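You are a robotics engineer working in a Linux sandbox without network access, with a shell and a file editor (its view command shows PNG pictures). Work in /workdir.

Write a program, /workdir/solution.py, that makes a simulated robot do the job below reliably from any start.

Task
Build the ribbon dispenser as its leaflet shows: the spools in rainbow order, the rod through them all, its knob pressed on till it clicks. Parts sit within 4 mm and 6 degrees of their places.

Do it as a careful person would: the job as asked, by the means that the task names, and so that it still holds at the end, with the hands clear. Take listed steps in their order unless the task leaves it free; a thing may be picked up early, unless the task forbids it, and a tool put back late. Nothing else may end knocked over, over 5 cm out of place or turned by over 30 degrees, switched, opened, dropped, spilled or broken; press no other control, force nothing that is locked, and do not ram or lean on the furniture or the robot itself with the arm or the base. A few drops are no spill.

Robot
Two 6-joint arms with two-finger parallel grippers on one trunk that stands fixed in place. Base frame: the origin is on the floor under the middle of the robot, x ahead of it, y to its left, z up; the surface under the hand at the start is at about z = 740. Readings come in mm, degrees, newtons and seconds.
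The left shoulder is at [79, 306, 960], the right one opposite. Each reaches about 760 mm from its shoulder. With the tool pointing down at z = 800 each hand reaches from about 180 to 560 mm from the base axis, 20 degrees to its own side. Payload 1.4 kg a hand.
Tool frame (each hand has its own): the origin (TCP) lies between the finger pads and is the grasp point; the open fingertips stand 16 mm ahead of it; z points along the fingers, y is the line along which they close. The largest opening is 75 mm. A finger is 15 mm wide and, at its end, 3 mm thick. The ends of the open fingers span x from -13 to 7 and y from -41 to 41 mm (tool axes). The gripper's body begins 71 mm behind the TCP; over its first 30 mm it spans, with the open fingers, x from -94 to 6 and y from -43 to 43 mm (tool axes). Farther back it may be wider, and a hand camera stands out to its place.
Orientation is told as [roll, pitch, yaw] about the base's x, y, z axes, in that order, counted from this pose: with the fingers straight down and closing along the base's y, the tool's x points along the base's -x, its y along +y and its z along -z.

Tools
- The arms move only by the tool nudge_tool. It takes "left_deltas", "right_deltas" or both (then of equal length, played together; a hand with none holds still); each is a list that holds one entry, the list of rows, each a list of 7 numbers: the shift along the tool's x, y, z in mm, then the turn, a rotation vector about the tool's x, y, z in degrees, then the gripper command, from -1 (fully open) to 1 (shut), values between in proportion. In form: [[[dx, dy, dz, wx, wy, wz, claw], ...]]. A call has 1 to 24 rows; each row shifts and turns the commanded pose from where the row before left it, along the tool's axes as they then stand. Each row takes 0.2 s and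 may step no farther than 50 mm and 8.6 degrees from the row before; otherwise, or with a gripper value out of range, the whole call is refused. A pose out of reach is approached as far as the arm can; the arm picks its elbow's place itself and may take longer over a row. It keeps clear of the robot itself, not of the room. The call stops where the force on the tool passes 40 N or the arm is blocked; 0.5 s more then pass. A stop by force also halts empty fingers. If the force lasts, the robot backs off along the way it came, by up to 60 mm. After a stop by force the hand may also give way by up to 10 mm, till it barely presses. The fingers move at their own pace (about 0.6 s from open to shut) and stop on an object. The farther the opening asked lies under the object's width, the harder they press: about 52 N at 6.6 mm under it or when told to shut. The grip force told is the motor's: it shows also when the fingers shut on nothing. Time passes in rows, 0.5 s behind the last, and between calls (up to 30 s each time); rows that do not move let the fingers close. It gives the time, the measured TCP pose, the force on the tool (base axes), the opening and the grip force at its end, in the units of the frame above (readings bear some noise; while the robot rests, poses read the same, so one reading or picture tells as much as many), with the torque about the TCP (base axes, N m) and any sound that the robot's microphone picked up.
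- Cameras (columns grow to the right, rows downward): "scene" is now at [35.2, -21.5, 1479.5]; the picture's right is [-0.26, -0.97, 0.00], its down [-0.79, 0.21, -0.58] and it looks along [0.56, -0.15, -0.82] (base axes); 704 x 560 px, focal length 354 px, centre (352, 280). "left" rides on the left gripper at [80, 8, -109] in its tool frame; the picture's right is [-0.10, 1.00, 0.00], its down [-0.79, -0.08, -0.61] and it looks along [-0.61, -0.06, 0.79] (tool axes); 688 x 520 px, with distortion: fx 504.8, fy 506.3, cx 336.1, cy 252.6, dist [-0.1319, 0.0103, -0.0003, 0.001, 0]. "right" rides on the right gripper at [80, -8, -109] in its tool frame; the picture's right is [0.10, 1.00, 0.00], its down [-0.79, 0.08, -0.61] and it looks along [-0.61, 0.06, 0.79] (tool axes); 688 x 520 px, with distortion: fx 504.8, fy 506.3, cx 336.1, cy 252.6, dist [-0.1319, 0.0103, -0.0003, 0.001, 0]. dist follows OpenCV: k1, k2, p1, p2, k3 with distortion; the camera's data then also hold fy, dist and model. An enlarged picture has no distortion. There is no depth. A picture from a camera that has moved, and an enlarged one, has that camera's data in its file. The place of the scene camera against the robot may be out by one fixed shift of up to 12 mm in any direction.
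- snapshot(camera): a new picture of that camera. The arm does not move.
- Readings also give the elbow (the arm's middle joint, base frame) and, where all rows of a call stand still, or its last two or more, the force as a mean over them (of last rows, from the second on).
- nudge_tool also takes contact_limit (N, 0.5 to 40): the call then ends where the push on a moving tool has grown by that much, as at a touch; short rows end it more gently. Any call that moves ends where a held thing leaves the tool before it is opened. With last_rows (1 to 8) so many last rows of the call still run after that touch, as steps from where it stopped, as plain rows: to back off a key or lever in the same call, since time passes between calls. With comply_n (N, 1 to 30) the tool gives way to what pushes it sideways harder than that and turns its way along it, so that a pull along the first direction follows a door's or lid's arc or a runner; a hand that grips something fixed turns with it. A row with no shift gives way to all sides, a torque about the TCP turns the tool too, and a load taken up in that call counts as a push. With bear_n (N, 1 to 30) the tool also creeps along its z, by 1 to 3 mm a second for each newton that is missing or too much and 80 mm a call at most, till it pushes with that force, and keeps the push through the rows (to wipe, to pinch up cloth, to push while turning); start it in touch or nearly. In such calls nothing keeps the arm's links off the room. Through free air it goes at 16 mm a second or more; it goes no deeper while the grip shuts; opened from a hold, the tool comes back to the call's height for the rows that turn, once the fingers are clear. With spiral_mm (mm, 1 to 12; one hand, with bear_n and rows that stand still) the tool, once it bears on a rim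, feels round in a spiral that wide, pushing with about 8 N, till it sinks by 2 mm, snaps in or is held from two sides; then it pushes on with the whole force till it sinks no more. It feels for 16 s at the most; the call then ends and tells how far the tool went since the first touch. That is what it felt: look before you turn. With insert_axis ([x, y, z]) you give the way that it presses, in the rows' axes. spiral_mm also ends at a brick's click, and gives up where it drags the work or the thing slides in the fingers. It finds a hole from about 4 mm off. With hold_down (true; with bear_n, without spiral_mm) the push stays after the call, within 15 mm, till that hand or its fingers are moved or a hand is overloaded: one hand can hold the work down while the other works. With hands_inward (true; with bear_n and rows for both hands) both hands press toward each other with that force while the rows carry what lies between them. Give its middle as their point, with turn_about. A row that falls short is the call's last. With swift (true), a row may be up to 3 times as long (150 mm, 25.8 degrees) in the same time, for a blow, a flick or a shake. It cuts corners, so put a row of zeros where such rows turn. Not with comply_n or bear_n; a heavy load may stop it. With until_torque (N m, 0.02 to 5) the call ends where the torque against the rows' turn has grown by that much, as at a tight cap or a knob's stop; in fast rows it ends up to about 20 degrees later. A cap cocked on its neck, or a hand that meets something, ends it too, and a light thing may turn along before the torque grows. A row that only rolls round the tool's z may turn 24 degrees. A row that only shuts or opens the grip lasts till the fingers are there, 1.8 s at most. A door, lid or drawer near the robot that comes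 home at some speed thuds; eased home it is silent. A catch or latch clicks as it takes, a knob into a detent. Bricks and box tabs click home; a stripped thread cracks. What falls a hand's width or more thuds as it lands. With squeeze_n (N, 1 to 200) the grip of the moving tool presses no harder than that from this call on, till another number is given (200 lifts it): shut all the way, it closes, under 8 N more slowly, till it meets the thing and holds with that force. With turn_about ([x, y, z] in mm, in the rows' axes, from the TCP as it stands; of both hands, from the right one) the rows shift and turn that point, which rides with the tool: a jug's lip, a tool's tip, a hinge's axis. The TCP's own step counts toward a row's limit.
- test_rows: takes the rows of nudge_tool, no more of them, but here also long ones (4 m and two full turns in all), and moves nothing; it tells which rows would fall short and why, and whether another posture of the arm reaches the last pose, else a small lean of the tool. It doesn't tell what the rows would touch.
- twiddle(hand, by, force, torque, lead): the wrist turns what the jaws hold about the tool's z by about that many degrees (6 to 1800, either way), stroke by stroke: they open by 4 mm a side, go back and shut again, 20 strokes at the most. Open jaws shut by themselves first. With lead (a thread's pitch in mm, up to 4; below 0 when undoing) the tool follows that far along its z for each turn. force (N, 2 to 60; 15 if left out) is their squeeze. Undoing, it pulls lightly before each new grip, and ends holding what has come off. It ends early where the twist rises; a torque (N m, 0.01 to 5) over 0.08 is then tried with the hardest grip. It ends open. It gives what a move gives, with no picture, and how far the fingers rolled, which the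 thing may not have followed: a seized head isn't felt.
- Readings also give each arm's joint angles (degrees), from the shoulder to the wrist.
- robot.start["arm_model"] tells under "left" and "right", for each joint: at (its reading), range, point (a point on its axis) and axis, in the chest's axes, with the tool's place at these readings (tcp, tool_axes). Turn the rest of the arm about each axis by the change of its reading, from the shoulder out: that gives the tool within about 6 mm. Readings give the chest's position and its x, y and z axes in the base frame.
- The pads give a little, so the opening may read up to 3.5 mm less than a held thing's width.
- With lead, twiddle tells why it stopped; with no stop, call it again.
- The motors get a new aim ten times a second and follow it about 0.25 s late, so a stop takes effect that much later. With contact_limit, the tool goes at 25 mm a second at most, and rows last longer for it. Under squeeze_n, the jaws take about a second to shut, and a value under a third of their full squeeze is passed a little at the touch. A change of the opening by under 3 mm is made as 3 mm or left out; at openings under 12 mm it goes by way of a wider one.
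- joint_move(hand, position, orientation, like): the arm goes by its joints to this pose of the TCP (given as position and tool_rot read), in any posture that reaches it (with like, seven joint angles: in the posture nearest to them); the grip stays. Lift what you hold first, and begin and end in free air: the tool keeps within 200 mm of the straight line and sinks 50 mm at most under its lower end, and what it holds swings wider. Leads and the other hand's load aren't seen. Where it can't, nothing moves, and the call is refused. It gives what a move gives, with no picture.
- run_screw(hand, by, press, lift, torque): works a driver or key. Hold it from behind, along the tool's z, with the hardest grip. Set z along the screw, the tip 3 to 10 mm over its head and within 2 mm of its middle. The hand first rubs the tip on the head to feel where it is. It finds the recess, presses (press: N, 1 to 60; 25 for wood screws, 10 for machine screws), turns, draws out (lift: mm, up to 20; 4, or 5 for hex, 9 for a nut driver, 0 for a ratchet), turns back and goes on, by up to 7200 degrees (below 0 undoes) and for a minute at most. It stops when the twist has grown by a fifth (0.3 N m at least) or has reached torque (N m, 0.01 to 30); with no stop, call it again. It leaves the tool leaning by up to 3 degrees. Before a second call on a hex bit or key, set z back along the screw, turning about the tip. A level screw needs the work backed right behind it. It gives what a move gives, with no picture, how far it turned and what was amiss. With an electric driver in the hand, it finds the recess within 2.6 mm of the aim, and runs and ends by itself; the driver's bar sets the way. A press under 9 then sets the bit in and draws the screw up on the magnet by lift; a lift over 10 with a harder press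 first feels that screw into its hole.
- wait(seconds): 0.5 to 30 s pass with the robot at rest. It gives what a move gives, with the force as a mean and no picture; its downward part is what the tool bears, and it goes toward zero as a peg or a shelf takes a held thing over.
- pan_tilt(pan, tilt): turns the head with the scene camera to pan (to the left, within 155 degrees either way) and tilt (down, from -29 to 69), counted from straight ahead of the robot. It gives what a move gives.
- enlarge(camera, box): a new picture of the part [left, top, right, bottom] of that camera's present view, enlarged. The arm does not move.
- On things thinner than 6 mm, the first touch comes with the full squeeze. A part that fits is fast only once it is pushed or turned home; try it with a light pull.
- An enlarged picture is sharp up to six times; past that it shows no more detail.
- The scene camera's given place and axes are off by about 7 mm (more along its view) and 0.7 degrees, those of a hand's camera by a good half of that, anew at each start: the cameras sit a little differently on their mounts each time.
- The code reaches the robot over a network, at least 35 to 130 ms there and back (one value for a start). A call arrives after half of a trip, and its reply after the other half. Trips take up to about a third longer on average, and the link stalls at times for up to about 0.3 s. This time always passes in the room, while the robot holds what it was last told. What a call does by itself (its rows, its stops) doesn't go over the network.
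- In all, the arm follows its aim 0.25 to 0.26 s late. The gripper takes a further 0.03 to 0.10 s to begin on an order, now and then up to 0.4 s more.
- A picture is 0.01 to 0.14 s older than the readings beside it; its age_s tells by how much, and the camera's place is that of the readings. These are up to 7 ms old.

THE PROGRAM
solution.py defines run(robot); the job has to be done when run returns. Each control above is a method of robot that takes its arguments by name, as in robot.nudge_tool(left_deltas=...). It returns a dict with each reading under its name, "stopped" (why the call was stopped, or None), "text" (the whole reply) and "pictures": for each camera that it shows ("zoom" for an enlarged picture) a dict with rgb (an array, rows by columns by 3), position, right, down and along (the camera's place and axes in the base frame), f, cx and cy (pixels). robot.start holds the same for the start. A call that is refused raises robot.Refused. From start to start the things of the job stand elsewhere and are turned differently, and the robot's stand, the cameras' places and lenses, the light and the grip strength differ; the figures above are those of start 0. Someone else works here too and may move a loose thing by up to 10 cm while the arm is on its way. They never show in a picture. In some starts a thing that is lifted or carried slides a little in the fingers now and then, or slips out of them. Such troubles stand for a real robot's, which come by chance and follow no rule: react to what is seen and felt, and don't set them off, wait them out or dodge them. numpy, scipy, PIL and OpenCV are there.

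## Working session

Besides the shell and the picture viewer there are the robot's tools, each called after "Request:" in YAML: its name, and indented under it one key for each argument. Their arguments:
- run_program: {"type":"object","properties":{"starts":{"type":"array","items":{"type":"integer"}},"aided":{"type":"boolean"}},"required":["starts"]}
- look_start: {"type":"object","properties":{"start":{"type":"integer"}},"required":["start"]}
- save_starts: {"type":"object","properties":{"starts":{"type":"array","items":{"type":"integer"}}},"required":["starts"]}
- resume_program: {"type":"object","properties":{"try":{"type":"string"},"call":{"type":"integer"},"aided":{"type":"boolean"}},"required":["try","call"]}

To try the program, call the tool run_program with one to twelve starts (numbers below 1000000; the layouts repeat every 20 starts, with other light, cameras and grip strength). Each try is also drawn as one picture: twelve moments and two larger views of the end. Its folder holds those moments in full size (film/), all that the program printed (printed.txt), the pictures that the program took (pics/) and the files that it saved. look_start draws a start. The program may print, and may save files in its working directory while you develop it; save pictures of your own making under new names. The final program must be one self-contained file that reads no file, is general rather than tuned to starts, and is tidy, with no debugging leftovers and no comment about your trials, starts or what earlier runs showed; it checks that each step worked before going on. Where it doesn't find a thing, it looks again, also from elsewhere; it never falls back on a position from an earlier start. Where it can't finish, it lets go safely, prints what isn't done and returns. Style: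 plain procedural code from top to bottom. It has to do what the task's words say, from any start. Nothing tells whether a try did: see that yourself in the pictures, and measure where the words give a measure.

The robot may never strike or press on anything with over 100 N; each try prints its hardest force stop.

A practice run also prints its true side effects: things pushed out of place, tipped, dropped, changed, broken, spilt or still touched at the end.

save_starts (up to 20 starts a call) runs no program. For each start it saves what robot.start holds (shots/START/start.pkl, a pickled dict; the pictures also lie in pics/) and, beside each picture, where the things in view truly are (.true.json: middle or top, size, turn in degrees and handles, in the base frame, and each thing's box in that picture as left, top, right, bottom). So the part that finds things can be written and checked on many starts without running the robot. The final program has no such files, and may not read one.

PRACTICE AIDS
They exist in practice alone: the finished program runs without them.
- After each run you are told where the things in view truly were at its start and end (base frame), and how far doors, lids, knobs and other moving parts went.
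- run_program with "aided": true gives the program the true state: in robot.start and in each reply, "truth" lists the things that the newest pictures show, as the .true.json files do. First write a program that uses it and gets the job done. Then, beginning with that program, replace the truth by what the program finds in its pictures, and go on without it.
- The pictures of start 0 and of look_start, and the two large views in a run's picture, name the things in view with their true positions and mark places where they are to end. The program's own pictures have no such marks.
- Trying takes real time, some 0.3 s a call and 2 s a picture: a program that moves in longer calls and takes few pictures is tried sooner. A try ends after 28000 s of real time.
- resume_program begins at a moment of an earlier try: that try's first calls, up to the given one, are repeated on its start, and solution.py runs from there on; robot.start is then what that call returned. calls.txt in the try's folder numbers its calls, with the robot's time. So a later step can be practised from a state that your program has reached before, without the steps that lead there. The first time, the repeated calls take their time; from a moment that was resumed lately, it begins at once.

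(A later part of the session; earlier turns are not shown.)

```bash
cd /workdir; cat src/f_look.py src/g_find.py
```

```text
# ---------------------------------------------------------------- looking

# Tints as log(red / green) and log(green / blue), less those of the mat.
TINTS = {"board": (0.27, 0.18), "wood": (0.26, 0.28), "white": (0.13, 0.07), "teal": (-0.31, 0.0), "red": (0.78, 0.0),
         "orange": (0.5, 0.52), "yellow": (0.21, 0.68), "green": (-0.28, 0.42), "blue": (-0.25, -0.35), "purple": (0.34, -0.53)}
MAT = {"kind": "mat", "shape": SHAPES["mat"], "pose": shift(-35)}


def tint_image(rgb):
    tone = cv2.GaussianBlur(np.log(np.maximum(rgb, 0) + 25), (0, 0), 1.0)
    return tone[..., :2] - tone[..., 1:]


def pixels_of(view, points):
    return project(view, apply(inv(view["pose"]), points))


def on_level(view, pixels, height):
    """The points at this height that lie behind the pixels."""
    rays = np.c_[(np.asarray(pixels) - view["centre"]) / view["f"], np.ones(len(pixels))] @ view["pose"][:3, :3].T
    return view["pose"][:3, 3] + rays * (height - view["pose"][2, 3]) / rays[:, 2:]


def mat_tint(tints):
    """The mat's tint, from samples of it of which many may be hidden by things that are less green."""
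    greenest = np.median(tints[tints[:, 0] <= np.percentile(tints[:, 0], 40)], axis=0)
    distances = np.abs(tints - greenest).max(1)
    return np.median(tints[distances < distances.min() + 0.05], axis=0)


def colour_mask(view, colour):
    """Where the picture has this colour, in light or in shade. The white parts have wooden rims."""
    if "tint" not in view:
        tint = tint_image(view["rgb"])
        pixels = pixels_of(view, np.mgrid[-190:120:7.0, -385:385:7.0, 0:1].reshape(3, -1).T)
        seen = pixel_values(tint, pixels[pixel_values(view["valid"], pixels) > 0])
        view["tint"] = tint - (mat_tint(seen) if len(seen) > 20 else 0)
    if colour not in view:
        wanted = np.array(TINTS[colour], np.float32)
        share = np.clip(view["tint"] @ wanted / (wanted @ wanted), 0.7, 1.3)
        view[colour] = view["valid"] * (np.linalg.norm(view["tint"] - share[..., None] * wanted, axis=2) < 0.035 + 0.12 * norm(wanted))
    return view[colour] | colour_mask(view, "wood") | colour_mask(view, "board") if colour == "white" else view[colour]


def largest_patch(mask):
    count, labels, stats, _ = cv2.connectedComponentsWithStats(mask)
    return np.argwhere(labels == 1 + stats[1:, cv2.CC_STAT_AREA].argmax())[:, ::-1] if count > 1 else np.zeros((0, 2))


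def find_kit(view, board, greenness):
    """The kit's frame in the robot's, from a scene picture: the wooden board on the green mat."""
    grey = view["rgb"].mean(2)
    white = np.median(view["rgb"][grey > np.median(grey)], axis=0)
    tint = tint_image(view["rgb"] * white.mean() / white)
    green = (tint[..., 0] < -greenness) & (tint[..., 1] > -0.04)
    mat = largest_patch(cv2.morphologyEx(green.astype(np.uint8), cv2.MORPH_OPEN, np.ones((3, 3))))
    if len(mat) < 500:
        return None
    inside = cv2.fillConvexPoly(np.zeros_like(view["valid"]), cv2.convexHull(mat.astype(np.int32)), 1)
    view["tint"] = tint - np.median(tint[mat[:, 1], mat[:, 0]], axis=0)
    wood = largest_patch(cv2.morphologyEx(colour_mask(view, "board") * inside, cv2.MORPH_CLOSE, np.ones((5, 5))))
    if len(wood) < 100:
        return None
    _, (length, width), yaw = cv2.minAreaRect(on_level(view, mat, 745)[:, :2].astype(np.float32))
    yaw = (yaw + 90 * (length > width) + 90) % 180 - 90
    view["pose"] = inv(shift(*on_level(view, wood, 760).mean(0)[:2], 745) @ turn(Z, yaw)) @ view["told"]
    if search(view, view, [board, MAT], [], [10, 10, 12, 1.5, 1.5, 2], 24, 40, 4)["match"] < 0.42:
        return None
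    kit = view["told"] @ inv(view["pose"])
    return shift(*kit[:3, 3]) @ turn(Z, untwist(kit)[5])


def resting(job):
    """The known parts that are in neither hand."""
    return [part for part in job["parts"] if not any(part is job[hand]["held"] for hand in HANDS)]


def standing(job):
    return [job["board"], MAT, *resting(job)]


def scene_view(job):
    """The mat and its surroundings, pieced together from two enlarged scene pictures."""
    whole = job["scene"]
    corners = pixels_of(whole, box_corners((-300, 190), (-490, 490), (0, 60)))
    (left, top), (right, bottom) = (np.clip(c, 0, whole["valid"].shape[::-1]).astype(int).tolist() for c in (corners.min(0), corners.max(0)))
    f = 1100.0
    centre = (whole["centre"] + 0.5 - (left, top)) * f / whole["f"]
    size = (np.array([right - left, bottom - top]) * f / whole["f"]).astype(int).tolist()
    rgb = np.zeros((size[1], size[0], 3), np.uint8)
    for box in ([left, top, (left + right) // 2 + 3, bottom], [(left + right) // 2 - 3, top, right, bottom]):
        part = job["robot"].enlarge(camera="scene", box=box)["pictures"]["zoom"]
        scale = f / part["f"]
        corner = centre - 0.5 - scale * (np.array([part["cx"], part["cy"]]) - 0.5)
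        cv2.warpAffine(part["rgb"], np.c_[scale * np.eye(2), corner], size, rgb, cv2.INTER_LINEAR, cv2.BORDER_TRANSPARENT)
    view = make_view(dict(part, rgb=rgb, f=f, cx=centre[0], cy=centre[1]))
    view["pose"] = whole["pose"]
    return view


def calibrate_mount(job, hand):
    """Where the hand's camera truly sits, from how it sees the open fingers."""
    view = make_view(job["robot"].snapshot(camera=hand)["pictures"][hand])
    view["pose"] = job[hand]["told mount"]
    fingers = {"shape": finger_outline(width_of(job, hand)), "pose": np.eye(4)}
    if search(view, view, [fingers], [], [3, 3, 5, 0.3, 0.3, 0.3], 40, 20, 3)["match"] < 0.7:
        return False
    job[hand]["mount"] = view["pose"]
    return True


def hand_things(job, hand):
    """A gripper and what it holds, in the kit's frame."""
    arm, tool = job[hand], tool_now(job, hand)
    things = [{"shape": gripper_shape(round(width_of(job, hand))), "pose": tool}]
    if arm["held"] is not None:
        arm["held"]["pose"] = tool @ arm["grasp"]
        things.append(arm["held"])
    return things


def hand_picture(job, hand, spot):
    """A new picture of a hand's camera; enlarged round a spot, if one is given."""
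    if spot is None:
        return job["robot"].snapshot(camera=hand)["pictures"][hand]
    whole = job["robot"].start["pictures"][hand]
    local = apply(inv(tool_now(job, hand) @ job[hand]["mount"]), spot)
    size = np.array(whole["rgb"].shape[1::-1])
    half = size * min(0.5, 170 * whole["f"] / max(local[2], 100) / size[0])
    middle = np.clip(whole["f"] * local[:2] / max(local[2], 100) + (whole["cx"], whole["cy"]), half, size - half)
    return job["robot"].enlarge(camera=hand, box=np.r_[middle - half, middle + half].astype(int).tolist())["pictures"]["zoom"]


def place_view(job, hand, view):
    """Fit a hand's view to the kit, from as far round as the arm's pose is in doubt; tell how well it matches."""
    arm, tool, slopes = job[hand], tool_now(job, hand), error_slopes(job, hand, told_now(job, hand))
    view["pose"] = prior = tool @ arm["mount"]
    view["riders"] = [dict(thing, pose=inv(prior) @ thing["pose"]) for thing in hand_things(job, hand)]
    doubt = doubt_at(slopes @ arm["doubt"] @ slopes.T, shift(*tool[:3, 3]), prior)
    things, others = standing(job), hand_things(job, OTHER[hand])
    spread = np.sqrt(np.trace(doubt[3:, 3:]))
    result = fit([view], view, things, others, 2 * doubt, prior, (16, 10, 5, 3))
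    if spread > 1.5 or result["match"] < 0.6:
        view["pose"], breadth = prior, round(max(spread, 1))
        result = search(view, view, things, others, doubt + np.diag([4, 4, 4, 0.3, 0.3, 0.3]), (30 + 15 * spread) * view["f"] / 500,
                        40 * breadth, 3 + 2 * breadth)
    view["match"] = result["match"] if result["count"] > 40 and result["match"] > (0.63 if spread > 3 else 0.5) else 0.0
    return result


def hand_view(job, hand, spot=None):
    """A picture of a hand's camera, placed by what it shows of the kit. This also corrects the arm's error model,
    which begins anew if the picture fits far better without it."""
    arm, view = job[hand], make_view(hand_picture(job, hand, spot))
    arm["told"] = view["told"] @ inv(arm["told mount"])
    result = place_view(job, hand, view)
    if view["match"] < 0.6 and arm["held"] is None and arm["errors"].any():
        fresh, other = dict(arm, **unknown_errors()), dict(view)
        if place_view({**job, hand: fresh}, hand, other)["score"] > result["score"] and other["match"] > result["match"] + 0.12:
            arm.update(fresh)
            view = other
    if view["match"]:
        near = [1, 1, 1, 0.3, 0.3, 0.3]
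        result = fit([view], view, [job["board"], MAT], resting(job) + hand_things(job, OTHER[hand]), near, None, (3, 3))
        noise = np.linalg.inv(result["information"] / 4 + stiffness_of(near)) + np.diag([0.01] * 3 + [0.001] * 3)
        seen = view["pose"] @ inv(arm["mount"])
        learn_error(job, hand, seen, doubt_at(noise, view["pose"], shift(*seen[:3, 3])))
    view["pose"], view["riders"] = tool_now(job, hand) @ arm["mount"], []
    return view


# ---------------------------------------------------------------- finding the parts

RAINBOW = ("red", "orange", "yellow", "green", "blue", "purple")
PARTS = [*(("spool", colour, 1) for colour in RAINBOW), ("plate", "wood", 2), ("divider", "white", 5),
         ("rod", "wood", 1), ("rail", "teal", 2), ("knob", "teal", 1)]
MIDDLES = {"board": 10 * Z, "plate": 42 * Z, "divider": 37 * Z, "rail": 10 * Z, "spool": 0 * Z, "rod": 0 * Z, "knob": 0 * Z}

# The ways that a part can rest on the mat: the height of its middle, and how it is turned.
RESTS = {"board": [(10, X, 0)], "plate": [(42, X, 0), (3, X, 90)], "divider": [(37, X, 0), (2, X, 90)], "spool": [(28, X, 0), (11, X, 90)],
         "rod": [(16, X, 0), (8.7, X, -2)], "knob": [(12, X, 0), (11.5, X, 90), (11.5, X, -90)],
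         "rail": [(10, Y, 0), (3, Y, 90), (10, Y, 180)]}


def new_part(kind, colour, pose):
    return {"kind": kind, "colour": colour, "shape": SHAPES[kind], "pose": pose, "place": None}


def middle_of(part):
    return apply(part["pose"], MIDDLES[part["kind"]])


def resting_doubt(part, mm, degrees, level=0.1):
    """The doubt about a part that may have been slid and turned on the mat, and by a little off its level."""
    return doubt_at([mm, mm, level, level, level, degrees], shift(*middle_of(part)[:2], 0), part["pose"])


def inner_points(part, eye):
    points = apply(inv(part["pose"]), thing_edges(part, eye)[0])
    points = points[::len(points) // 40 + 1]
    return apply(part["pose"], points - np.clip(points - MIDDLES[part["kind"]], -2, 2))


def coverage(view, part, mask, others):
    """How much of what should be seen of a part has its colour."""
    points = inner_points(part, view["pose"][:3, 3])
    pixels = pixels_of(view, points)
    seen = (pixel_values(view["valid"], pixels) > 0) & ~hidden(view["pose"][:3, 3], points, others)
    return float(pixel_values(mask, pixels[seen]).sum() / max(seen.sum(), 8))


def guess_poses(view, kind, rest, mask):
    """A few different poses, resting in this way, that lay a part best on its colour and on edges."""
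    height, axis, angle = rest
    spots = np.mgrid[-330:220:3.0, -520:520:3.0, 0:1].reshape(3, -1).T
    spots = spots[pixel_values(cv2.dilate(mask, np.ones((9, 9), np.uint8)), pixels_of(view, spots + height * Z)) > 0]
    eye, maps, guesses, poses = view["pose"][:3, 3], edge_maps(view), [], []
    for yaw in np.arange(0, 360 if kind in ("rod", "knob") else 180, 3 if kind in ("rod", "rail", "board") else 8) if len(spots) else ():
        part = new_part(kind, None, shift(0, 0, height) @ turn(Z, yaw) @ turn(axis, angle) @ shift(*-MIDDLES[kind]))
        inner, here = inner_points(part, eye - spots.mean(0)), spots
        for stride, most in ((5, 1500), (1, 400)):
            covered = pixel_values(mask, pixels_of(view, here[:, None] + inner[::stride])).mean(1)
            keep = np.argsort(-covered)[:min(most, np.count_nonzero(covered > 0.35))]
            here, covered = here[keep], covered[keep]
        if len(here):
            points, tangents, _ = (a[::len(a) // 80 + 1] for a in thing_edges(part, eye - here.mean(0)))
            pixels, normals = edge_pixels(view, (here[:, None] + points).reshape(-1, 3), np.tile(tangents, (len(here), 1)))
            u, v = (np.clip(np.rint(pixels[:, k] / 2), 0, maps.shape[2 - k] - 1).astype(int) for k in (0, 1))
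            edges = maps[np.rint(np.arctan2(normals[:, 1], normals[:, 0]) * 8 / np.pi).astype(int) % 8, v, u]
            scores = edges.reshape(len(here), -1).mean(1) * np.minimum(covered, 0.8)
            guesses += [(scores[k], shift(*here[k]) @ part["pose"]) for k in np.argsort(-scores)[:40]]
    apart = [2.5, 40, 2.5, 5, 5, 5] if kind in ("rod", "rail") else [7, 7, 7, 15, 15, 15]
    for _, pose in sorted(guesses, key=lambda guess: -guess[0]):
        if len(poses) < 6 and all(norm(untwist(inv(pose) @ other) / apart) > 1 for other in poses):
            poses.append(pose)
    return poses


def quality(view, part, result, mask, others):
    """How well a fitted part agrees with the picture's edges and colours, from 0 to 1."""
    return result["match"] * min(coverage(view, part, mask, others) / 0.7, 1) * min(result["count"] / 25, 1)


def unclaimed(view, colour, others):
    """Where the picture has a colour that none of these things accounts for."""
    claimed, woods = np.zeros_like(view["valid"]), ("wood", "board", "white")
    for thing in others:
        if thing.get("colour", colour) == colour or colour in woods and thing["colour"] in woods:
            for *_, corners in thing["shape"]["solids"]:
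                local = apply(inv(view["pose"]) @ thing["pose"], corners)
                if local[:, 2].min() > 20:
                    cv2.fillConvexPoly(claimed, cv2.convexHull(project(view, local).astype(np.int32)), 1)
    free = colour_mask(view, colour) * (cv2.dilate(claimed, np.ones((7, 7), np.uint8)) == 0)
    if colour == "white":
        behind = on_level(view, np.argwhere(free)[:, ::-1], 0)
        free[free > 0] = (np.abs(behind[:, :2] - (-35, 0)) < (160, 390)).all(1)
    return free


def slid_to_colour(views, rail, others):
    """A rail's pose, slid along its length if the views have clearly more of its colour there."""
    ys, votes = np.arange(-210, 211, 2.0), 0
    for view in views:
        free, ayes, seen = unclaimed(view, "teal", others), [], True
        for line in (apply(rail["pose"], ys[:, None] * Y + height * Z) for height in (11, 19)):
            pixels = pixels_of(view, line)
            seen = seen & (pixel_values(view["valid"], pixels) > 0) & ~hidden(view["pose"][:3, 3], line, others)
            ayes.append(pixel_values(free, pixels) - 1.0 * (pixel_values(view["tint"], pixels)[:, 0] > -0.07))
        votes = votes + seen * np.where(np.min(ayes, axis=0) < 0, -1, np.max(ayes, axis=0))
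    totals = np.convolve(votes, np.ones(109), "same") - np.abs(ys) / 50
    return rail["pose"] @ shift(0, ys[totals.argmax()], 0) if totals.max() > totals[len(ys) // 2] + 3 else rail["pose"]


def find_part(view, kind, colour, others):
    """The best match of a part that is none of the others, or None."""
    free, mask = unclaimed(view, colour, others), colour_mask(view, colour)
    taken = [thing for thing in others if thing.get("kind") in MIDDLES]

    def best_of(guesses):
        found = []
        for pose, penalty in guesses:
            part = new_part(kind, colour, pose)
            result = fit([view], part, [part], others, resting_doubt(part, 5, 8), None, (10, 6, 4, 3))
            part["quality"], covered = quality(view, part, result, mask, others) - penalty, coverage(view, part, free, others)
            if covered > 0.25 and all(norm(middle_of(part) - middle_of(thing)) > 15 and gap_between(part, thing) > -2.5 for thing in taken):
                found.append((part["quality"] + covered / 10, part))
        return max(found, key=lambda pair: pair[0], default=(0, None))[1]

    part = best_of((pose, 0.08 * (rest is not RESTS[kind][0])) for rest in RESTS[kind] for pose in guess_poses(view, kind, rest, free))
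    if part and kind in ("rod", "rail"):
        poses = [part["pose"] @ shift(0, y, 0) for y in range(-30, 31, 6)]
        poses += [slid_to_colour([view], part, others) @ shift(0, y, 0) for y in (-6, 0, 6) if kind == "rail"]
        part = best_of((pose, 0) for pose in poses)
    return part if part and part["quality"] > 0.55 else None


def missing_parts(job):
    have = [(part["kind"], part["colour"]) for part in job["parts"]]
    return [(kind, colour) for kind, colour, count in PARTS for _ in range(count - have.count((kind, colour)))]


def forget(job, part):
    job["parts"] = [other for other in job["parts"] if other is not part]


def surroundings(job, part=None):
    """Everything that can hide a part."""
    return [thing for thing in standing(job) + hand_things(job, "left") + hand_things(job, "right") if thing is not part]


def find_missing(job, view):
    for kind, colour in missing_parts(job):
        part = find_part(view, kind, colour, surroundings(job))
        job["parts"] += [part] if part else []


def review(job, views):
    """Refine the poses of the loose parts that the last view shows well, and forget those that it shows to be gone."""
    view, trunk = views[-1], dict(TRUNK, pose=inv(job["kit"]) @ shift(10, 0, 15))
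    for part in resting(job):
        if part["place"] is None:
            others, seen = surroundings(job, part) + [trunk], dict(part)
            fit(views, seen, [seen], others, resting_doubt(part, 5, 4, 2 if len(views) > 1 and part["kind"] == "rod" else 0.1), None, (20, 12, 6, 3))
            result = fit([view], seen, [seen], others, resting_doubt(part, 0.3, 0.3), None, (3,))
            grade = quality(view, seen, result, colour_mask(view, part["colour"]), others)
            if result["count"] > 50 and grade > 0.6:
                part["pose"] = seen["pose"]
            elif result["count"] > 50 and grade < 0.35:
                forget(job, part)


def board_view(job):
    """An enlarged scene picture of the board."""
    whole = job["scene"]
    corners = pixels_of(whole, apply(job["board"]["pose"], box_corners((-80, 80), (-140, 140), (0, 95))))
    box = np.clip([corners.min(0), corners.max(0)], 0, whole["valid"].shape[::-1]).astype(int).ravel().tolist()
    return dict(make_view(job["robot"].enlarge(camera="scene", box=box)["pictures"]["zoom"]), pose=whole["pose"])


def check_board(job):
    """See with the scene camera whether the board has been shifted; what sits in it has gone along."""
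    board, seen = job["board"], dict(job["board"])
    others = surroundings(job, board)
    result = fit([board_view(job)], seen, [seen], others, [4, 4, 0.01, 0.01, 0.01, 2], None, (20, 10, 5, 3))
    if result["count"] < 60:
        return
    if result["match"] < 0.55:
        seen = find_part(scene_view(job), "board", "board", [thing for thing in others if thing.get("place") is None])
    if seen:
        step = untwist(inv(board["pose"]) @ seen["pose"])
        step = np.r_[step[:2], 0, 0, 0, (step[5] + 90) % 180 - 90]
        if norm(step * [1, 1, 0, 0, 0, 2]) > 0.5:
            carry = board["pose"] @ twist(step) @ inv(board["pose"])
            for thing in [board, *(part for part in resting(job) if np.all(np.abs(apply(inv(board["pose"]), middle_of(part))[:2]) < (52, 125)))]:
                thing["pose"] = carry @ thing["pose"]
```

```bash
cd /workdir; cat src/h_plan.py src/i_hands.py
```

```text
# ---------------------------------------------------------------- choosing grasps

GRIP_WIDTH = {"plate": 6, "divider": 4, "spool": 55, "rod": 24, "knob": 24, "rail": 6}
ENTRY = {"rod": -210.0, "knob": 22.0}
FINGER_CORNER = np.array([6.6, 0, 15.5])
CLEAR_HEIGHT = 108.0
LEAFLET_X = 160.0


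def clearance(tool, width, things):
    """The least gap between a gripper and the things, the table and the leaflet."""
    gripper = {"shape": gripper_shape(round(width)), "pose": tool}
    points = apply(tool, gripper["shape"]["points"])
    near = [thing for thing in things if thing["shape"]["solids"] and norm(thing["pose"][:2, 3] - tool[:2, 3]) < 260]
    return min(points[:, 2].min(), LEAFLET_X - points[:, 0].max(), *(gap_between(gripper, thing) for thing in near))


def room_at(job, hand, tool, width=75):
    """The room (degrees or mm) that a true pose of the tool leaves to the limits of the arm and to the trunk."""
    told = job["kit"] @ tool
    room = joint_turns(job[hand], told)[1]
    if -12 < room < 35 or room > 0 and told[0, 3] < 340:
        told = told_for(job, hand, tool)
        room = min(joint_turns(job[hand], told)[1], gap_to(apply(told, gripper_shape(width)["points"]), TRUNK))
    return room


def grasps_for(kind):
    """Poses of the tool in a part's own frame, each with how little it is liked."""
    grasps = []
    for pitch in range(0, 61, 5) if kind in ("plate", "divider") else ():
        lean = turn(Y, -pitch)
        if kind == "plate":
            grasps += [(shift(x, 0, 76) @ lean @ DOWN, abs(pitch - 10) / 15 - x / 30) for x in (0, -20)]
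        else:
            grasps.append((shift(0, 0, 46) @ lean @ shift(0, 0, 21) @ DOWN, abs(pitch - 10) / 15))
    for tilt in range(0, 51, 5) if kind == "spool" else ():
        grasps += [(turn(X, tilt) @ shift(0, y, back) @ turn(Z, 90) @ DOWN, abs(y) / 4 + (back - 8) / 6)
                   for y in (-2, 0, 2) for back in (8, 11)]
    for tilt, yaw, cost in ((40, 90, 0), (45, 90, 0.3), (20, -90, 0.5), (10, -90, 0.8), (0, -90, 1.5)) if kind == "rod" else ():
        grasps.append((shift(0, -104, 0) @ turn(X, tilt) @ shift(0, 0, 5) @ turn(Z, yaw) @ DOWN, cost))
    for tilt in range(30, 56, 5) if kind == "knob" else ():
        grasps.append((shift(0, 2, -5.5) @ turn(X, -tilt) @ turn(Z, -90) @ DOWN @ shift(*-FINGER_CORNER), abs(tilt - 45) / 15))
    for tilt in (-10, 0, 10, 20, 30, 40, 45, 50) if kind == "rail" else ():
        grasps += [(shift(0, y, 25) @ turn(X, tilt) @ turn(Z, 90) @ DOWN, abs(tilt) / 15 + max(-y / 20, y / 15))
                   for y in (0, -25, -50, -70, 25, 50, 70)]
    return grasps


def likenesses(kind, pose):
    """Poses in which a part looks the same as in this one, each with how little it is liked."""
    if kind in ("plate", "divider", "rail"):
        return [(pose, 0.0), (pose @ turn(Z, 180), 0.0)]
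    upright = pose @ turn(Y, np.degrees(np.arctan2(pose[2, 0], pose[2, 2])))
    rolled = [(upright @ turn(Y, roll), abs(roll) / 15) for roll in (0, -5, 5, -10, 10, -20, 20, -30, 30, -40, 40)]
    return [(pose @ turn(Z, flip), cost) for pose, cost in rolled for flip in ((0, 180) if kind == "spool" else (0,))]


def carry_lift(kind, pose):
    """How far a part in this pose has to be lifted to pass over everything."""
    corners = np.vstack([solid[3] for solid in SHAPES[kind]["solids"]])
    return CLEAR_HEIGHT - apply(pose, corners)[:, 2].min()


def ways_to_take(kind, pose):
    """The likenesses of a part's pose; a rail that stands close to something can also be tipped by the closing fingers."""
    leans = (0, -8, 8, -14, 14) if kind == "rail" else (0,)
    return [(like @ shift(0, 0, 14) @ turn(Y, lean) @ shift(0, 0, -14), cost + abs(lean) / 8)
            for lean in leans for like, cost in likenesses(kind, pose)]


def ways_in(kind, goal):
    """Moves of a part away from its goal that seating it takes; it comes in by the first."""
    moves = [shift(0, ENTRY.get(kind, 0), 0), np.eye(4)]
    if kind == "rail":
        moves.append(shift(0, 0, 35) @ goal @ turn(Y, -6 * np.sign(goal[0, 3])) @ inv(goal))
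    return moves


def best_tool(job, hand, kind, likes, moves, grasp, width, things, limit):
    """The cost, if under a limit, of reaching a part with this grasp, and the pose of the tool that is best for it."""
    best, lift = (limit, None), carry_lift(kind, likes[0][0])
    for like, cost in likes:
        tool = like @ grasp
        if cost < best[0] and tool[2, 2] < -0.4:
            room = room_at(job, hand, lifted(moves[0] @ tool, lift), width) + 4
            for move in moves:
                room = min(room, room_at(job, hand, move @ tool, width)) if room > 5 else room
            cost += max(0, 14 - room) / 3
            if room > 5 and cost < best[0]:
                gap = clearance(tool, width, things)
                cost += max(0, 3 - gap) + 3 * max(0, -gap) + 2 * sum(norm(offset(tool, failed)) < 7 for failed in job[hand]["failed"])
                best = (cost, tool) if gap > -2 and cost < best[0] else best
    return best


def plan_carry(job, hand, part, start, goal):
    """The best way for this hand to take a part from one pose to another, as the tool's poses at both; or None."""
    kind, best = part["kind"], None
    things = [thing for thing in standing(job) if thing is not part]
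    ends = ("leave", likenesses(kind, goal), ways_in(kind, goal), 5), ("take", ways_to_take(kind, start), [np.eye(4)], 14)
    for grasp, cost in sorted(grasps_for(kind), key=lambda pair: pair[1]):
        plan = {"hand": hand, "cost": cost, "start": start, "goal": goal}
        for name, likes, moves, spare in ends:
            limit = (best["cost"] if best else 30) - plan["cost"]
            cost, plan[name] = best_tool(job, hand, kind, likes, moves, grasp, GRIP_WIDTH[kind] + spare, things, limit)
            plan["cost"] += cost
            if plan[name] is None:
                break
        else:
            best = plan
    return best


def arm_points(job, hand, tool):
    """Points along an arm, from its elbow to its fingers and its camera."""
    tool = job["kit"] @ tool
    corners = [*joint_axes(job[hand], tool)[0][2:5], *apply(tool, [(-50, 0, -80), (0, 0, 0), (80, 0, -110)])]
    return np.vstack([np.linspace(a, b, 5) for a, b in zip(corners, corners[1:])])


def arms_apart(job, hand, tool, busy):
    """Whether an arm with its tool in this pose keeps clear of the other arm in all of the busy poses."""
    points = arm_points(job, hand, tool)
    return all(np.linalg.norm(points[:, None] - arm_points(job, OTHER[hand], pose), axis=2).min() > 150 for pose in busy)


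def parked(job, hand):
    return inv(job["kit"]) @ tool_pose((230, SIDE[hand] * 530, 1000), SIDE[hand] * 35)


def watch_pose(job, hand, busy):
    """A pose of the idle hand, well off to its side, from which its camera sees the board; None if there is none."""
    options = []
    for round_by in range(10, 51, 10):
        for roll in range(-80, 81, 10):
            sight = turn(Z, -SIDE[hand] * (90 - round_by)) @ turn(Y, 35)
            pose = shift(0, 0, 60) @ sight @ shift(-510) @ turn(X, roll) @ turn(Y, -68) @ DOWN @ shift(*-job[hand]["mount"][:3, 3])
            points, room = joint_axes(job[hand], job["kit"] @ pose)[0], room_at(job, hand, pose)
            if room > 2:
                options.append((min(room, 12) + min(norm((points[5] - points[0])[:2]), 260) / 10 - abs(roll) / 30 - abs(round_by - 35) / 10, pose))
    return next((pose for _, pose in sorted(options, key=lambda pair: -pair[0]) if arms_apart(job, hand, pose, busy)), None)


# ---------------------------------------------------------------- taking, lining up and letting go

GRIP_DOUBT = [1.5, 0.5, 1.5, 0.5, 1.5, 0.5]


def foot_of(job, hand):
    return apply(inv(job["kit"]), job[hand]["plane"][:3, 3])


def passable(job, hand, tool, points, radius=0.0):
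    """A pose of the tool, moved out to a radius round the arm's foot, raised till its points pass over everything,
    and leaned as little as it takes to be in reach."""
    out = (tool[:3, 3] - foot_of(job, hand)) * (1, 1, 0)
    for lean in (*sorted(range(-30, 31, 2), key=abs), 0):
        leaned = moved(tool, np.r_[out * max(0, radius - norm(out)), np.cross(out, Z) * lean] / norm(out))
        leaned = lifted(leaned, max(0, CLEAR_HEIGHT - apply(leaned, points)[:, 2].min()))
        if room_at(job, hand, leaned) > 1:
            break
    return leaned


def fly(job, hand, pose):
    """Take the tool up, across and down to a pose, so that it and what it holds pass over everything."""
    now = tool_now(job, hand)
    points = np.vstack([apply(inv(now) @ thing["pose"], thing["shape"]["points"]) for thing in hand_things(job, hand)])
    up, over = passable(job, hand, now, points), passable(job, hand, pose, points)
    radius = min(norm((end[:3, 3] - foot_of(job, hand))[:2]) for end in (up, over))
    across = [passable(job, hand, tool, points, radius) for tool in path_through(up, [over], FAST)]
    job[hand]["watching"] = False
    return travel(job, {hand: path_through(now, [up], FAST) + across + path_through(over, [pose], FAST)}, (45.0, 7.5))


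def go_over(job, hand, pose):
    """Fly to a pose; if the arm does not get there, once more by way of the middle of its reach."""
    middle = inv(job["kit"]) @ tool_pose((380, SIDE[hand] * 300, 960), tool_numbers(pose)[3] / 2)
    return fly(job, hand, pose) or not has_lost(job, hand) and fly(job, hand, middle) and fly(job, hand, pose)


def stand_by(job, hand, busy=()):
    """Keep an empty hand clear of the other arm's busy poses; it watches the board if it can."""
    arm = job[hand]
    if arm["held"] is None and not (arm["watching"] and arms_apart(job, hand, tool_now(job, hand), busy)):
        pose, arm["claw"] = watch_pose(job, hand, busy), -1.0
        arm["watching"] = go_over(job, hand, parked(job, hand) if pose is None else pose) and pose is not None


def between_pads(arm, grasp):
    """The nearest pose in the hand that the flat pads allow: a part can only slide and turn between them."""
    return twist(untwist(grasp @ inv(arm["planned"])) * [1, 0, 1, 0, 1, 0]) @ arm["planned"]


def measure(job, views, part, prior, doubt):
    """Fit a part to views, from near a pose and, if need be, from farther round. Tell whether it was seen."""
    others, near = surroundings(job, part), dict(part, pose=prior)
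    result = fit(views, near, [near], others, doubt, None, (14, 8, 5, 3))
    starts = [prior] * (result["match"] < 0.72)
    if part["kind"] == "rail":
        starts += [pose for pose in [slid_to_colour(views, near, others)] if pose is not near["pose"]]
    for start in starts:
        far = dict(part, pose=start)
        search(views[-1], far, [far], others, 9 * doubt, 50, 40, 4)
        second = fit(views, far, [far], others, 9 * doubt, start)
        if second["match"] > result["match"] + max(0.05, 12 / max(second["count"], 1)) and second["score"] > 0.8 * result["score"]:
            near, result = far, second
    part["quality"] = result["match"] * min(result["count"] / 15, 1)
    part["pose"] = near["pose"] if part["quality"] > 0.45 else prior
    return part["quality"] > 0.45


def views_of(job, hand, part, watched):
    """What the hand's camera shows, and perhaps what the other's shows of a part over the board."""
    views = [hand_view(job, hand)]
    if watched and job[OTHER[hand]]["watching"]:
        views.append(hand_view(job, OTHER[hand], (middle_of(part) + (0, 0, BOARD_TOP)) / 2))
    return views[:1] + [view for view in views[1:] if view["match"] and views[0]["match"]]


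def look_at(job, hand, part, watched=False):
    """Measure a part, held or resting. Tell whether it was seen."""
    views, arm, tool = views_of(job, hand, part, watched), job[hand], tool_now(job, hand)
    if arm["held"] is not part:
        return measure(job, views, part, part["pose"], resting_doubt(part, 1.5, 1.5, 1.5 if part["kind"] == "rod" else 0.5))
    prior = tool @ between_pads(arm, arm["grasp"])
    seen = measure(job, views, part, prior, doubt_at(GRIP_DOUBT, tool, prior))
    arm["grasp"] = inv(tool) @ part["pose"]
    return seen


def grips(job, hand, part):
    """Whether the fingers stand as far apart as they do on this part."""
    width = GRIP_WIDTH[part["kind"]]
    return max(1.0, width - 6) < width_of(job, hand) < width + 3


def has_lost(job, hand):
    return job[hand]["held"] is not None and not grips(job, hand, job[hand]["held"])


def take(job, part, plan):
    """Look at a part, close the fingers on it and tell whether they hold it."""
    hand, arm = plan["hand"], job[plan["hand"]]
    for _ in range(3):
        stand_by(job, OTHER[hand], [lifted(plan[end], height) for end in ("take", "leave") for height in (0, 100)])
        arm["claw"], reach = 1 - min(GRIP_WIDTH[part["kind"]] + 14, 75) / 37.5, inv(plan["start"]) @ plan["take"]
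        if not go_over(job, hand, lifted(plan["take"], 50)) or not look_at(job, hand, part):
            return False
        if norm(offset(plan["take"], part["pose"] @ reach)) < 9:
            break
        plan = plan_carry(job, hand, part, part["pose"], plan["goal"])
        if plan is None:
            return False
    else:
        return False
    slack = np.array([1.8, 1, 1.8, 1, 1, 1]) if part["kind"] in ("plate", "divider") else 1.0
    for height, tolerance in ((25, 1.3 * slack), (0, 2.0 * slack)):
        for _ in range(3):
            target = lifted(part["pose"] @ reach, height)
            arrived = run_in(job, hand, aim_for(job, hand, target), 12 * Z) if height else travel(job, {hand: [target]}, SLOW)
            if not arrived or not look_at(job, hand, part):
                return False
            error = np.abs(untwist(inv(lifted(part["pose"] @ reach, height)) @ tool_now(job, hand)))
            if np.all(error < tolerance):
                break
        if np.any(error > 4.5 * slack):
            return False
    set_opening(job, hand, 0)
    if not grips(job, hand, part):
        return False
    arm["held"], arm["planned"] = part, inv(plan["leave"]) @ plan["goal"]
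    arm["grasp"] = between_pads(arm, inv(tool_now(job, hand)) @ part["pose"] @ reach @ arm["planned"])
    part["pose"] = arm["taken from"] = tool_now(job, hand) @ arm["grasp"]
    return True


def aim_with(job, hand, pose):
    """The aim that takes the held part to a pose."""
    return aim_for(job, hand, pose @ inv(job[hand]["grasp"]))


def line_up(job, hand, target, away, tolerance):
    """Bring the held part to a pose in free air, by sight."""
    part = job[hand]["held"]
    for _ in range(5):
        arrived = run_in(job, hand, aim_with(job, hand, target), away)
        if has_lost(job, hand):
            return False
        look_at(job, hand, part, True)
        error = np.abs(offset(part["pose"], target) / tolerance).max()
        if arrived and error < 1:
            break
    return error < 4


def let_go(job, hand):
    """Ease the push, open the fingers a little and draw them off."""
    arm, part = job[hand], job[hand]["held"]
    tool = tool_now(job, hand)
    part["pose"] = tool @ arm["grasp"]
    glide(job, hand, [aim_for(job, hand, tool)])
    set_opening(job, hand, 1.13 * GRIP_WIDTH[part["kind"]] + 8)
    arm["held"] = None
    glide(job, hand, [aim_for(job, hand, lifted(tool, 18))])
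    travel(job, {hand: [lifted(tool, 45)]}, BRISK)
```

```bash
cd /workdir; cat src/j_task.py src/k_run.py
```

```text
# ---------------------------------------------------------------- the steps of the leaflet

KNOB_ON_ROD = shift(0, 111, 0)


def held_error(job, hand, goal):
    """The shift and turn of the held part away from a goal, along the goal's axes."""
    return untwist(inv(goal) @ tool_now(job, hand) @ job[hand]["grasp"])


def feel_along(job, hand, poses, pace=CREEP):
    """Lead the held part through poses, whatever it touches, and see where it has got to. Tell whether it is still held."""
    glide(job, hand, [aim_with(job, hand, pose) for pose in poses], pace)
    if has_lost(job, hand):
        return False
    look_at(job, hand, job[hand]["held"], True)
    return True


def seat_sheet(job, hand, goal):
    """Put a plate or a divider into its slot: the near corner first, then up to the slot's end, then straight down."""
    depth = BOARD_TOP - SLOT_FLOOR

    def at(x, y, z, tilt, yaw=0.0):
        return goal @ shift(x - 28, y, z + depth) @ turn(Z, yaw) @ turn(Y, -tilt) @ shift(28, 0, 0)

    for sweep in (2.5, 4, 5.5, 3):
        if not line_up(job, hand, at(1.5, 0, 3, 5), 12 * Z, [1.2, 1.2, 2.5, 0.8, 1.5, 0.6]):
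            return False
        way = [at(1.5, 0, -5, 5), at(1.5, sweep, -6, 5), at(1.5, -sweep, -6, 5), at(1.5, 0, -6, 5), at(-3.5, 0, -7, 5), at(-2.5, 0, -11, 3)]
        for stir in (1.3, 1.8, 2.3, 0):
            if not feel_along(job, hand, [*way, at(0, 0, -14, 0), at(0, 0, -17, 0)]):
                return False
            near, far = apply(twist(held_error(job, hand, goal)), [-28 * X, 28 * X])
            if max(near[2], far[2]) < 2.5:
                return True
            if near[2] > depth - 0.7:
                break
            back, aside = -2 - 2.5 * stir, -np.clip(2 * far[1], -3, 3)
            way = [at(0, 0, -5, 5), at(back, aside, -7, 5, -stir), at(back, aside, -8, 3, stir), at(back, aside, -9, 2, -stir),
                   at(back / 2, 0, -12, 1)]
    return False


def seat_spool(job, hand, goal):
    """Lower a spool between its two walls. Where it lands on one, it is rocked and swept, which parts walls that lean."""
    plate_side = np.trunc((inv(job["board"]["pose"]) @ goal)[1, 3] / 60)

    def at(y, z, tilt=0.0):
        return goal @ shift(0, y, z) @ turn(X, tilt)

    def gets_down(way, pace, height):
        return feel_along(job, hand, way, pace) and held_error(job, hand, goal)[2] < height

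    for _ in range(3):
        if not line_up(job, hand, at(-2 * plate_side, 77 if plate_side else 67), 12 * Z, [1.5, 1.2, 3, 1.0, 5, 1.0]):
            return False
        ways = [[at(-2 * plate_side, 66), at(0, 63), at(0, 50)]]
        ways += [[at(0, 62), at(y, 58, -6), at(y, 56, -6), at(0, 58), at(-y, 58, 6), at(-y, 56, 6), at(0, 50)] for y in (4, 6, 8)]
        if any(gets_down(way, (2.5, 1.2), 57) for way in ways) and gets_down([at(0, 10)], SLOW, 16):
            return gets_down([at(0, -3)], CREEP, 16)
        glide(job, hand, [aim_with(job, hand, at(0, 85))])
    return False


def seat_rod(job, hand, goal):
    """Thread the rod from the right through plates, dividers and spools, till its head meets the plate."""
    def at(y, aside=0.0, up=0.0):
        return goal @ shift(0, -PLATE_Y, 0) @ turn([up, 0, -aside], 0.31) @ shift(0, PLATE_Y + y, 0)

    if not line_up(job, hand, at(ENTRY["rod"]), -12 * goal[:3, 1], [1.2, 3, 1.2, 0.4, 5, 0.4]):
        return False
    for y in (-188, -110, -32, -12):
        for attempt in range(4):
            start = held_error(job, hand, goal)[1]
            way = [at(y, 0, -0.5)]
            if y == -12 or attempt:
                shares = np.linspace(0, 1, 23)
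                way = [at(start + (y - start) * t, 3 * np.sin(19 * t), 1.5 * np.cos(19 * t) - 1.5) for t in shares] + way
            if not feel_along(job, hand, way, SLOW if y != -188 else (2.5, 1.0)):
                return False
            if held_error(job, hand, goal)[1] > y - 5:
                break
        else:
            return False
    return feel_along(job, hand, [at(1, 0, -4), at(0, 0, -4)])


def slip_knob_on(job, hand, goal):
    """Slip the knob over the rod's tip; where it catches, stir it round under a light push."""
    for stir in (0, 3, 4.5, 0, 6):
        if not line_up(job, hand, goal @ shift(0, ENTRY["knob"], 0), 12 * goal[:3, 1], [0.8, 3, 0.8, 1, 5, 1]):
            return False
        circles = [goal @ shift(stir * np.sin(19 * t), 10 - 6 * t, stir * np.cos(19 * t)) for t in np.linspace(0, 1, 40 if stir else 0)]
        if not feel_along(job, hand, [goal @ shift(0, 11, 0), *circles, goal], (2.0, 1.0)):
            return False
        if (held_error(job, hand, goal) - held_error(job, OTHER[hand], goal @ inv(KNOB_ON_ROD)))[1] < 8:
            return True
    return False


def press_together(job, inward):
    """Press both hands toward each other in small steps, each kept where it is, till there is a click."""
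    rest, clicked = {hand: job[hand]["told"] for hand in HANDS}, False
    for _ in range(24):
        astray = {hand: offset(rest[hand], job[hand]["told"]) for hand in HANDS}
        drift = (astray["left"] + astray["right"]) / 2
        astray = {hand: astray[hand] + inward[hand] * (inward[hand] @ (drift / 2 - astray[hand])) for hand in HANDS}
        force = max(-inward[hand][:3] @ job["reading"][hand + "_ft_force"] for hand in HANDS)
        if clicked or force > 32 or max(np.abs(astray[hand]).max() for hand in HANDS) > 6:
            break
        aims = {hand: moved(job[hand]["aim"], 6 * inward[hand] - 0.8 * astray[hand]) for hand in HANDS}
        drive(job, {hand: path_through(job[hand]["aim"], [aims[hand]], (2.0, 1.0)) for hand in HANDS})
        clicked = any(word in str(job["reading"].get("heard")) for word in ("snap", "click"))
    drive(job, {hand: path_through(job[hand]["aim"], [moved(rest[hand], job[hand]["lag"])], SLOW) for hand in HANDS})
    return clicked


def holds_together(job, inward):
    """Pull the hands lightly apart, and tell whether they stay together."""
    rest, aims = {hand: job[hand]["told"] for hand in HANDS}, {hand: job[hand]["aim"] for hand in HANDS}
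    drive(job, {hand: path_through(aims[hand], [moved(aims[hand], -8 * inward[hand])], (2.0, 1.0)) for hand in HANDS})
    parted = -sum(inward[hand] @ offset(rest[hand], job[hand]["told"]) for hand in HANDS)
    drive(job, {hand: path_through(job[hand]["aim"], [aims[hand]], (2.0, 1.0)) for hand in HANDS})
    return parted < 3


def seat_knob(job, hand, goal):
    """Put the knob on the rod, which the other hand holds, and press till it clicks."""
    inward = {each: np.r_[-SIDE[each] * (job["kit"] @ goal)[:3, 1], 0, 0, 0] for each in HANDS}
    for _ in range(3):
        if not slip_knob_on(job, hand, goal):
            return False
        if press_together(job, inward) or holds_together(job, inward):
            return True
    return False


def seat_rail(job, hand, goal):
    """Lay a rail into the plates' notches. Swept crosswise and lengthwise, each end drops by half its height each time."""
    inward = -np.sign((inv(job["board"]["pose"]) @ goal)[0, 3])

    def at(x, y, heights, lean=0.0):
        right, left = np.broadcast_to(heights, 2)
        return goal @ shift(inward * x, y, (right + left) / 2) @ turn(X, np.degrees((left - right) / (2 * PLATE_Y))) @ turn(Y, inward * lean)

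    def lie():
        ends = apply(twist(held_error(job, hand, goal)), [-PLATE_Y * Y, PLATE_Y * Y])
        return inward * ends[:, 0].mean(), ends[:, 1].mean(), ends[:, 2]

    for _ in range(3):
        if not line_up(job, hand, at(-2.5, 0, 23, 6), 12 * Z, [1.5, 2, 2, 0.7, 1.5, 0.4]):
            return False
        way, side = [at(-2.5, 0, 16, 6), at(7, 0, 14, 6), at(0, 0, 12, 3), at(0, 0, 6)], 1
        for _ in range(10):
            if not feel_along(job, hand, way):
                return False
            x, y, heights = lie()
            if heights.max() < 5:
                break
            light = heights - 3.5
            if abs(x) > 2:
                way = [at(x, y, light + 2), at(-8 * np.sign(x), y, light, -4 * np.sign(x)), at(0, y, light - 3), at(0, 0, light - 8)]
            else:
                side = -np.sign(y) if abs(y) > 3 else -side
                way = [at(0, y, light + 2), at(0, 14 * side, light + (-2 * side, 2 * side)), at(0, 8 * side, light - 3), at(0, 0, light - 8)]
        else:
            continue
        push = 0.0
        for _ in range(4):
            push -= 1.2 * y
            if not feel_along(job, hand, [at(0, push, -3), at(0, push / 2, -5)]):
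                return False
            x, y, heights = lie()
            if abs(y) < 1.5 and heights.max() < 2.5:
                break
        return True
    return False


SEATERS = {"plate": seat_sheet, "divider": seat_sheet, "spool": seat_spool, "rod": seat_rod, "knob": seat_knob, "rail": seat_rail}


# ---------------------------------------------------------------- the job as a whole

ENDS = [shift(0, y, SLOT_FLOOR) for y in (-PLATE_Y, PLATE_Y)]
SLOTS = [shift(0, y, SLOT_FLOOR) for y in DIVIDER_YS]
ROD = shift(0, -3, AXIS_HEIGHT)
WORKING_HANDS = {"rod": ("right",), "knob": ("left",)}

# The leaflet's steps: the part, its place on the board, and free places where it can change hands.
STEPS = [*(("plate", "wood", place, ENDS[k + 1:]) for k, place in enumerate(ENDS)),
         *(("divider", "white", place, SLOTS[k + 1:]) for k, place in enumerate(SLOTS)),
         *(("spool", colour, shift(0, 75 - 30 * k, AXIS_HEIGHT), []) for k, colour in enumerate(RAINBOW)),
         ("rod", "wood", ROD, []), ("knob", "teal", ROD @ KNOB_ON_ROD, []),
         *(("rail", "teal", shift(x, 0, PLATE_TOP - 20), []) for x in (RAIL_X, -RAIL_X))]


def loose_parts(job, kind, colour):
    return [part for part in resting(job) if (part["kind"], part["colour"]) == (kind, colour) and part["place"] is None]


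def in_place(part, goal):
    """Whether a part is close enough to a goal, however it is flipped or rolled. Its walls keep a spool straight."""
    kind, cosines = part["kind"], np.diag(inv(goal) @ part["pose"])
    along = 1.0 if kind == "spool" else cosines[1] if kind in ("rod", "knob") else abs(cosines[1])
    upright = cosines[2] if kind in ("plate", "divider", "rail") else 1.0
    return norm(middle_of(part) - apply(goal, MIDDLES[kind])) < 3.6 and min(along, upright) > np.cos(np.radians(5.5))


def park(job):
    """Take the empty hands out of the scene camera's sight of the mat."""
    for hand in HANDS:
        if job[hand]["held"] is None:
            job[hand]["claw"] = -1.0
            go_over(job, hand, parked(job, hand))


def survey(job):
    """A new scene view of the mat, placed by what it shows."""
    view = scene_view(job)
    search(view, view, [job["board"], MAT], resting(job), [4, 4, 4, 0.4, 0.4, 0.4], 16, 20, 3)
    job["scene"]["pose"] = view["pose"]
    return view


def overview(job):
    """Views of the board from above and from both sides, after which the hands are parked."""
    park(job)
    check_board(job)
    views = [board_view(job)]
    for hand in HANDS:
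        stand_by(job, hand, [parked(job, OTHER[hand])])
        views += [view for view in [hand_view(job, hand, apply(job["board"]["pose"], 50 * Z))] if view["match"]]
        go_over(job, hand, parked(job, hand))
    return views


def see_seated(job, views, part, goal):
    """Measure a part that should be at a goal, and tell whether it is."""
    last, doubt = part["pose"], doubt_at([1.5] * 6, shift(*middle_of(part)), goal)
    if not measure(job, views, part, goal, doubt):
        measure(job, views, part, last, doubt)
    return in_place(part, goal)


def find_on_board(job, views, kind, colour, place):
    """Measure anew a part that was left at a place on the board, or find a lost one there."""
    goal = job["board"]["pose"] @ place
    part = new_part(kind, colour, goal)
    known = [other for other in loose_parts(job, kind, colour) if norm(middle_of(other) - middle_of(part)) < 20]
    if known:
        see_seated(job, views, known[0], goal)
    elif (kind, colour) in missing_parts(job):
        see_seated(job, views, part, goal)
        if part["quality"] > 0.65 and coverage(views[0], part, colour_mask(views[0], colour), surroundings(job)) > 0.5:
            job["parts"].append(part)


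def look_round(job, kind, colour, places):
    """Look for a part: on the board, on the mat with the scene camera, then with the hands' cameras from all round."""
    views, scene = overview(job), survey(job)
    review(job, [scene])
    for place in places:
        find_on_board(job, views, kind, colour, place)
    find_missing(job, scene)
    for x, y in ((x, y) for y in (420, 220) for x in (-150, 10)):
        for hand in HANDS[::-1]:
            pose = tool_pose((x, SIDE[hand] * y, 240), -SIDE[hand] * 70)
            if not loose_parts(job, kind, colour) and room_at(job, hand, pose) > 3:
                stand_by(job, OTHER[hand], [pose])
                go_over(job, hand, pose)
                view = hand_view(job, hand)
                if view["match"]:
                    find_missing(job, view)


def seat(job, hand, place):
    """Carry the held part over its place on the board and seat it. If that fails, it is drawn back out."""
    part = job[hand]["held"]
    check_board(job)
    goal = job["board"]["pose"] @ place
    tool, entry = goal @ inv(job[hand]["grasp"]), ways_in(part["kind"], goal)[0]
    over = lifted(entry @ tool, carry_lift(part["kind"], goal))
    if not go_over(job, hand, over) or has_lost(job, hand):
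        return False
    stand_by(job, OTHER[hand], [over, tool])
    look_at(job, hand, part, True)
    if SEATERS[part["kind"]](job, hand, goal):
        return True
    if not has_lost(job, hand):
        glide(job, hand, [aim_with(job, hand, entry @ goal if part["kind"] in ENTRY else lifted(part["pose"], 25))])
    return False


def put(job, part, plan, place):
    """Take a part and seat it in a place on the board; tell whether it sits there. The rod is kept in the hand."""
    hand = plan["hand"]
    if not take(job, part, plan):
        return False
    glide(job, hand, [aim_with(job, hand, lifted(part["pose"], 16))])
    if not any(not has_lost(job, hand) and seat(job, hand, place) for _ in range(2)):
        return False
    if part["kind"] == "rod":
        return True
    for each in (hand, OTHER[hand]):
        if job[each]["held"] is not None:
            let_go(job, each)
    return see_seated(job, views_of(job, hand, part, True), part, job["board"]["pose"] @ place)


def put_back(job, hand):
    """Stand the held part where it was taken from."""
    kind, home = job[hand]["held"]["kind"], job[hand]["taken from"]
    go_over(job, hand, lifted(home, 50) @ inv(job[hand]["grasp"]))
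    if kind in ("plate", "divider") and home[2, 3] > SLOT_FLOOR / 2:
        seat_sheet(job, hand, home)
    else:
        across = 3 * home[:3, 0 if kind == "rail" else 1]
        line_up(job, hand, lifted(home, 16), 12 * Z, [1.2, 1.2, 3, 1, 2, 1])
        feel_along(job, hand, [shift(*side * across + height * Z) @ home for side, height in ((0, 2), (1, 1), (-1, 1), (0, 0), (0, -3))])


def empty_hands(job):
    """Put back what is held and not in its place, let go, and forget what has been lost."""
    for hand in HANDS:
        part = job[hand]["held"]
        if part is not None and part["place"] is None and not has_lost(job, hand):
            put_back(job, hand)
        if has_lost(job, hand):
            job[hand]["held"] = None
            forget(job, part)
        if job[hand]["held"] is not None:
            let_go(job, hand)
        elif job[hand]["claw"] > -1:
            set_opening(job, hand, width_of(job, hand) + 10)
            travel(job, {hand: [lifted(tool_now(job, hand), 50)]}, BRISK)


def hold_rod(job):
    """See to it that the right hand holds the threaded rod."""
    if job["right"]["held"] is not None:
        return True
    rod = next(part for part in job["parts"] if part["kind"] == "rod")
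    plan = plan_carry(job, "right", rod, rod["pose"], job["board"]["pose"] @ ROD)
    return plan is not None and take(job, rod, plan)


def best_route(job, part, place, relays):
    """Plans that bring a part to a place, with the stop of each; None if there is no way."""
    board, hands = job["board"]["pose"], WORKING_HANDS.get(part["kind"], HANDS)
    routes = [[(plan_carry(job, hand, part, part["pose"], board @ place), place)] for hand in hands]
    if all(plan is None or plan["cost"] > 2.5 for (plan, _), in routes):
        routes += [[(plan_carry(job, hand, part, part["pose"], board @ relay), relay),
                    (plan_carry(job, OTHER[hand], part, board @ relay, board @ place), place)] for hand in hands for relay in relays]
    return min((route for route in routes if all(plan for plan, _ in route)),
               key=lambda route: max(plan["cost"] for plan, _ in route) + len(route), default=None)


def follow(job, part, route):
    """Bring a part along a route; tell whether it sits at its end."""
    for plan, stop in route:
        plan = plan_carry(job, plan["hand"], part, part["pose"], job["board"]["pose"] @ stop)
        if plan is None or part["kind"] == "knob" and not hold_rod(job):
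            return False
        if not put(job, part, plan, stop):
            job[plan["hand"]]["failed"] += [plan["take"], plan["leave"]]
            return False
    return True


def fill(job, kind, colour, place, relays):
    """Do one step of the leaflet, with a part that is on the board already or else the nearest; tell whether it is done."""
    for attempt in range(7):
        if attempt or not loose_parts(job, kind, colour):
            empty_hands(job)
            look_round(job, kind, colour, [place, *relays])
        parts = sorted(loose_parts(job, kind, colour), key=lambda part: middle_of(part) @ (1, 0.1, -30))
        for part in parts:
            route = [] if in_place(part, job["board"]["pose"] @ place) and kind != "knob" else best_route(job, part, place, relays)
            if route is not None:
                if follow(job, part, route):
                    part["place"] = place
                    return True
                parts = [part] * (part["quality"] < 0.45)
                break
        for part in parts:
            forget(job, part)
    return False


def find_bearings(job):
    """Find the kit with the scene camera, turning the head if need be; tell whether it was found."""
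    for pan, tilt in ((0, 62), (-15, 55), (15, 55), (-35, 62), (35, 62), (0, 40)):
        job["robot"].pan_tilt(pan=pan, tilt=tilt)
        picture = job["robot"].snapshot(camera="scene")["pictures"]["scene"]
        for greenness in (0.045, 0.07, 0.03):
            job["scene"] = make_view(picture)
            kit = find_kit(job["scene"], job["board"], greenness)
            if kit is not None:
                job["kit"] = kit
                return True
    return False


def begin(job):
    """Find the kit and its parts, and learn how the cameras sit and how the arms err. Tell whether that worked."""
    calibrated = {hand: calibrate_mount(job, hand) for hand in HANDS}
    travel(job, {hand: [parked(job, hand)] for hand in HANDS})
    if not find_bearings(job):
        return False
    scene = survey(job)
    find_missing(job, scene)
    for hand in HANDS:
        for x, y, yaw, lean in ((-60, 100, -20, 15), (-60, 220, 25, 0)):
            calibrated[hand] = calibrated[hand] or calibrate_mount(job, hand)
            go_over(job, hand, tool_pose((x, SIDE[hand] * y, 230), SIDE[hand] * yaw, (0, -lean)))
            view = hand_view(job, hand)
            if view["match"]:
                review(job, [scene, view])
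                find_missing(job, view)
        stand_by(job, hand)
        hand_view(job, hand)
    return all(calibrated.values())


def new_job(robot):
    job = {"robot": robot, "kit": np.eye(4), "board": new_part("board", "board", np.eye(4)), "parts": [],
           **{hand: new_arm(robot.start, hand) for hand in HANDS}}
    take_reading(job, robot.start)
    return job


def build(job):
    """Work through the leaflet, as far as it goes. Returns what is not done, in words."""
    if not begin(job):
        return ["everything: the kit was not found, or the hands' cameras could not be placed"]
    names = [f"step {number + 1}, {colour} {kind}" for number, (kind, colour, _, _) in enumerate(STEPS)]
    for number, step in enumerate(STEPS):
        if not fill(job, *step):
            empty_hands(job)
            park(job)
            return names[number:]
    views, board = overview(job), job["board"]["pose"]
    return [f"{name}: put in, but not seen in its place at the end" for name, (_, _, place, _) in zip(names, STEPS)
            for part in job["parts"] if part["place"] is place and not see_seated(job, views, part, board @ place)]


def run(robot):
    job = new_job(robot)
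    try:
        undone = build(job)
    except robot.Refused as refusal:
        undone = [f"the rest of the job: the robot refused a call ({refusal})"]
        for hand in HANDS:
            set_opening(job, hand, width_of(job, hand) + 12)
    print("\n".join("Not done: " + text for text in undone) or "The ribbon dispenser is built.")
```

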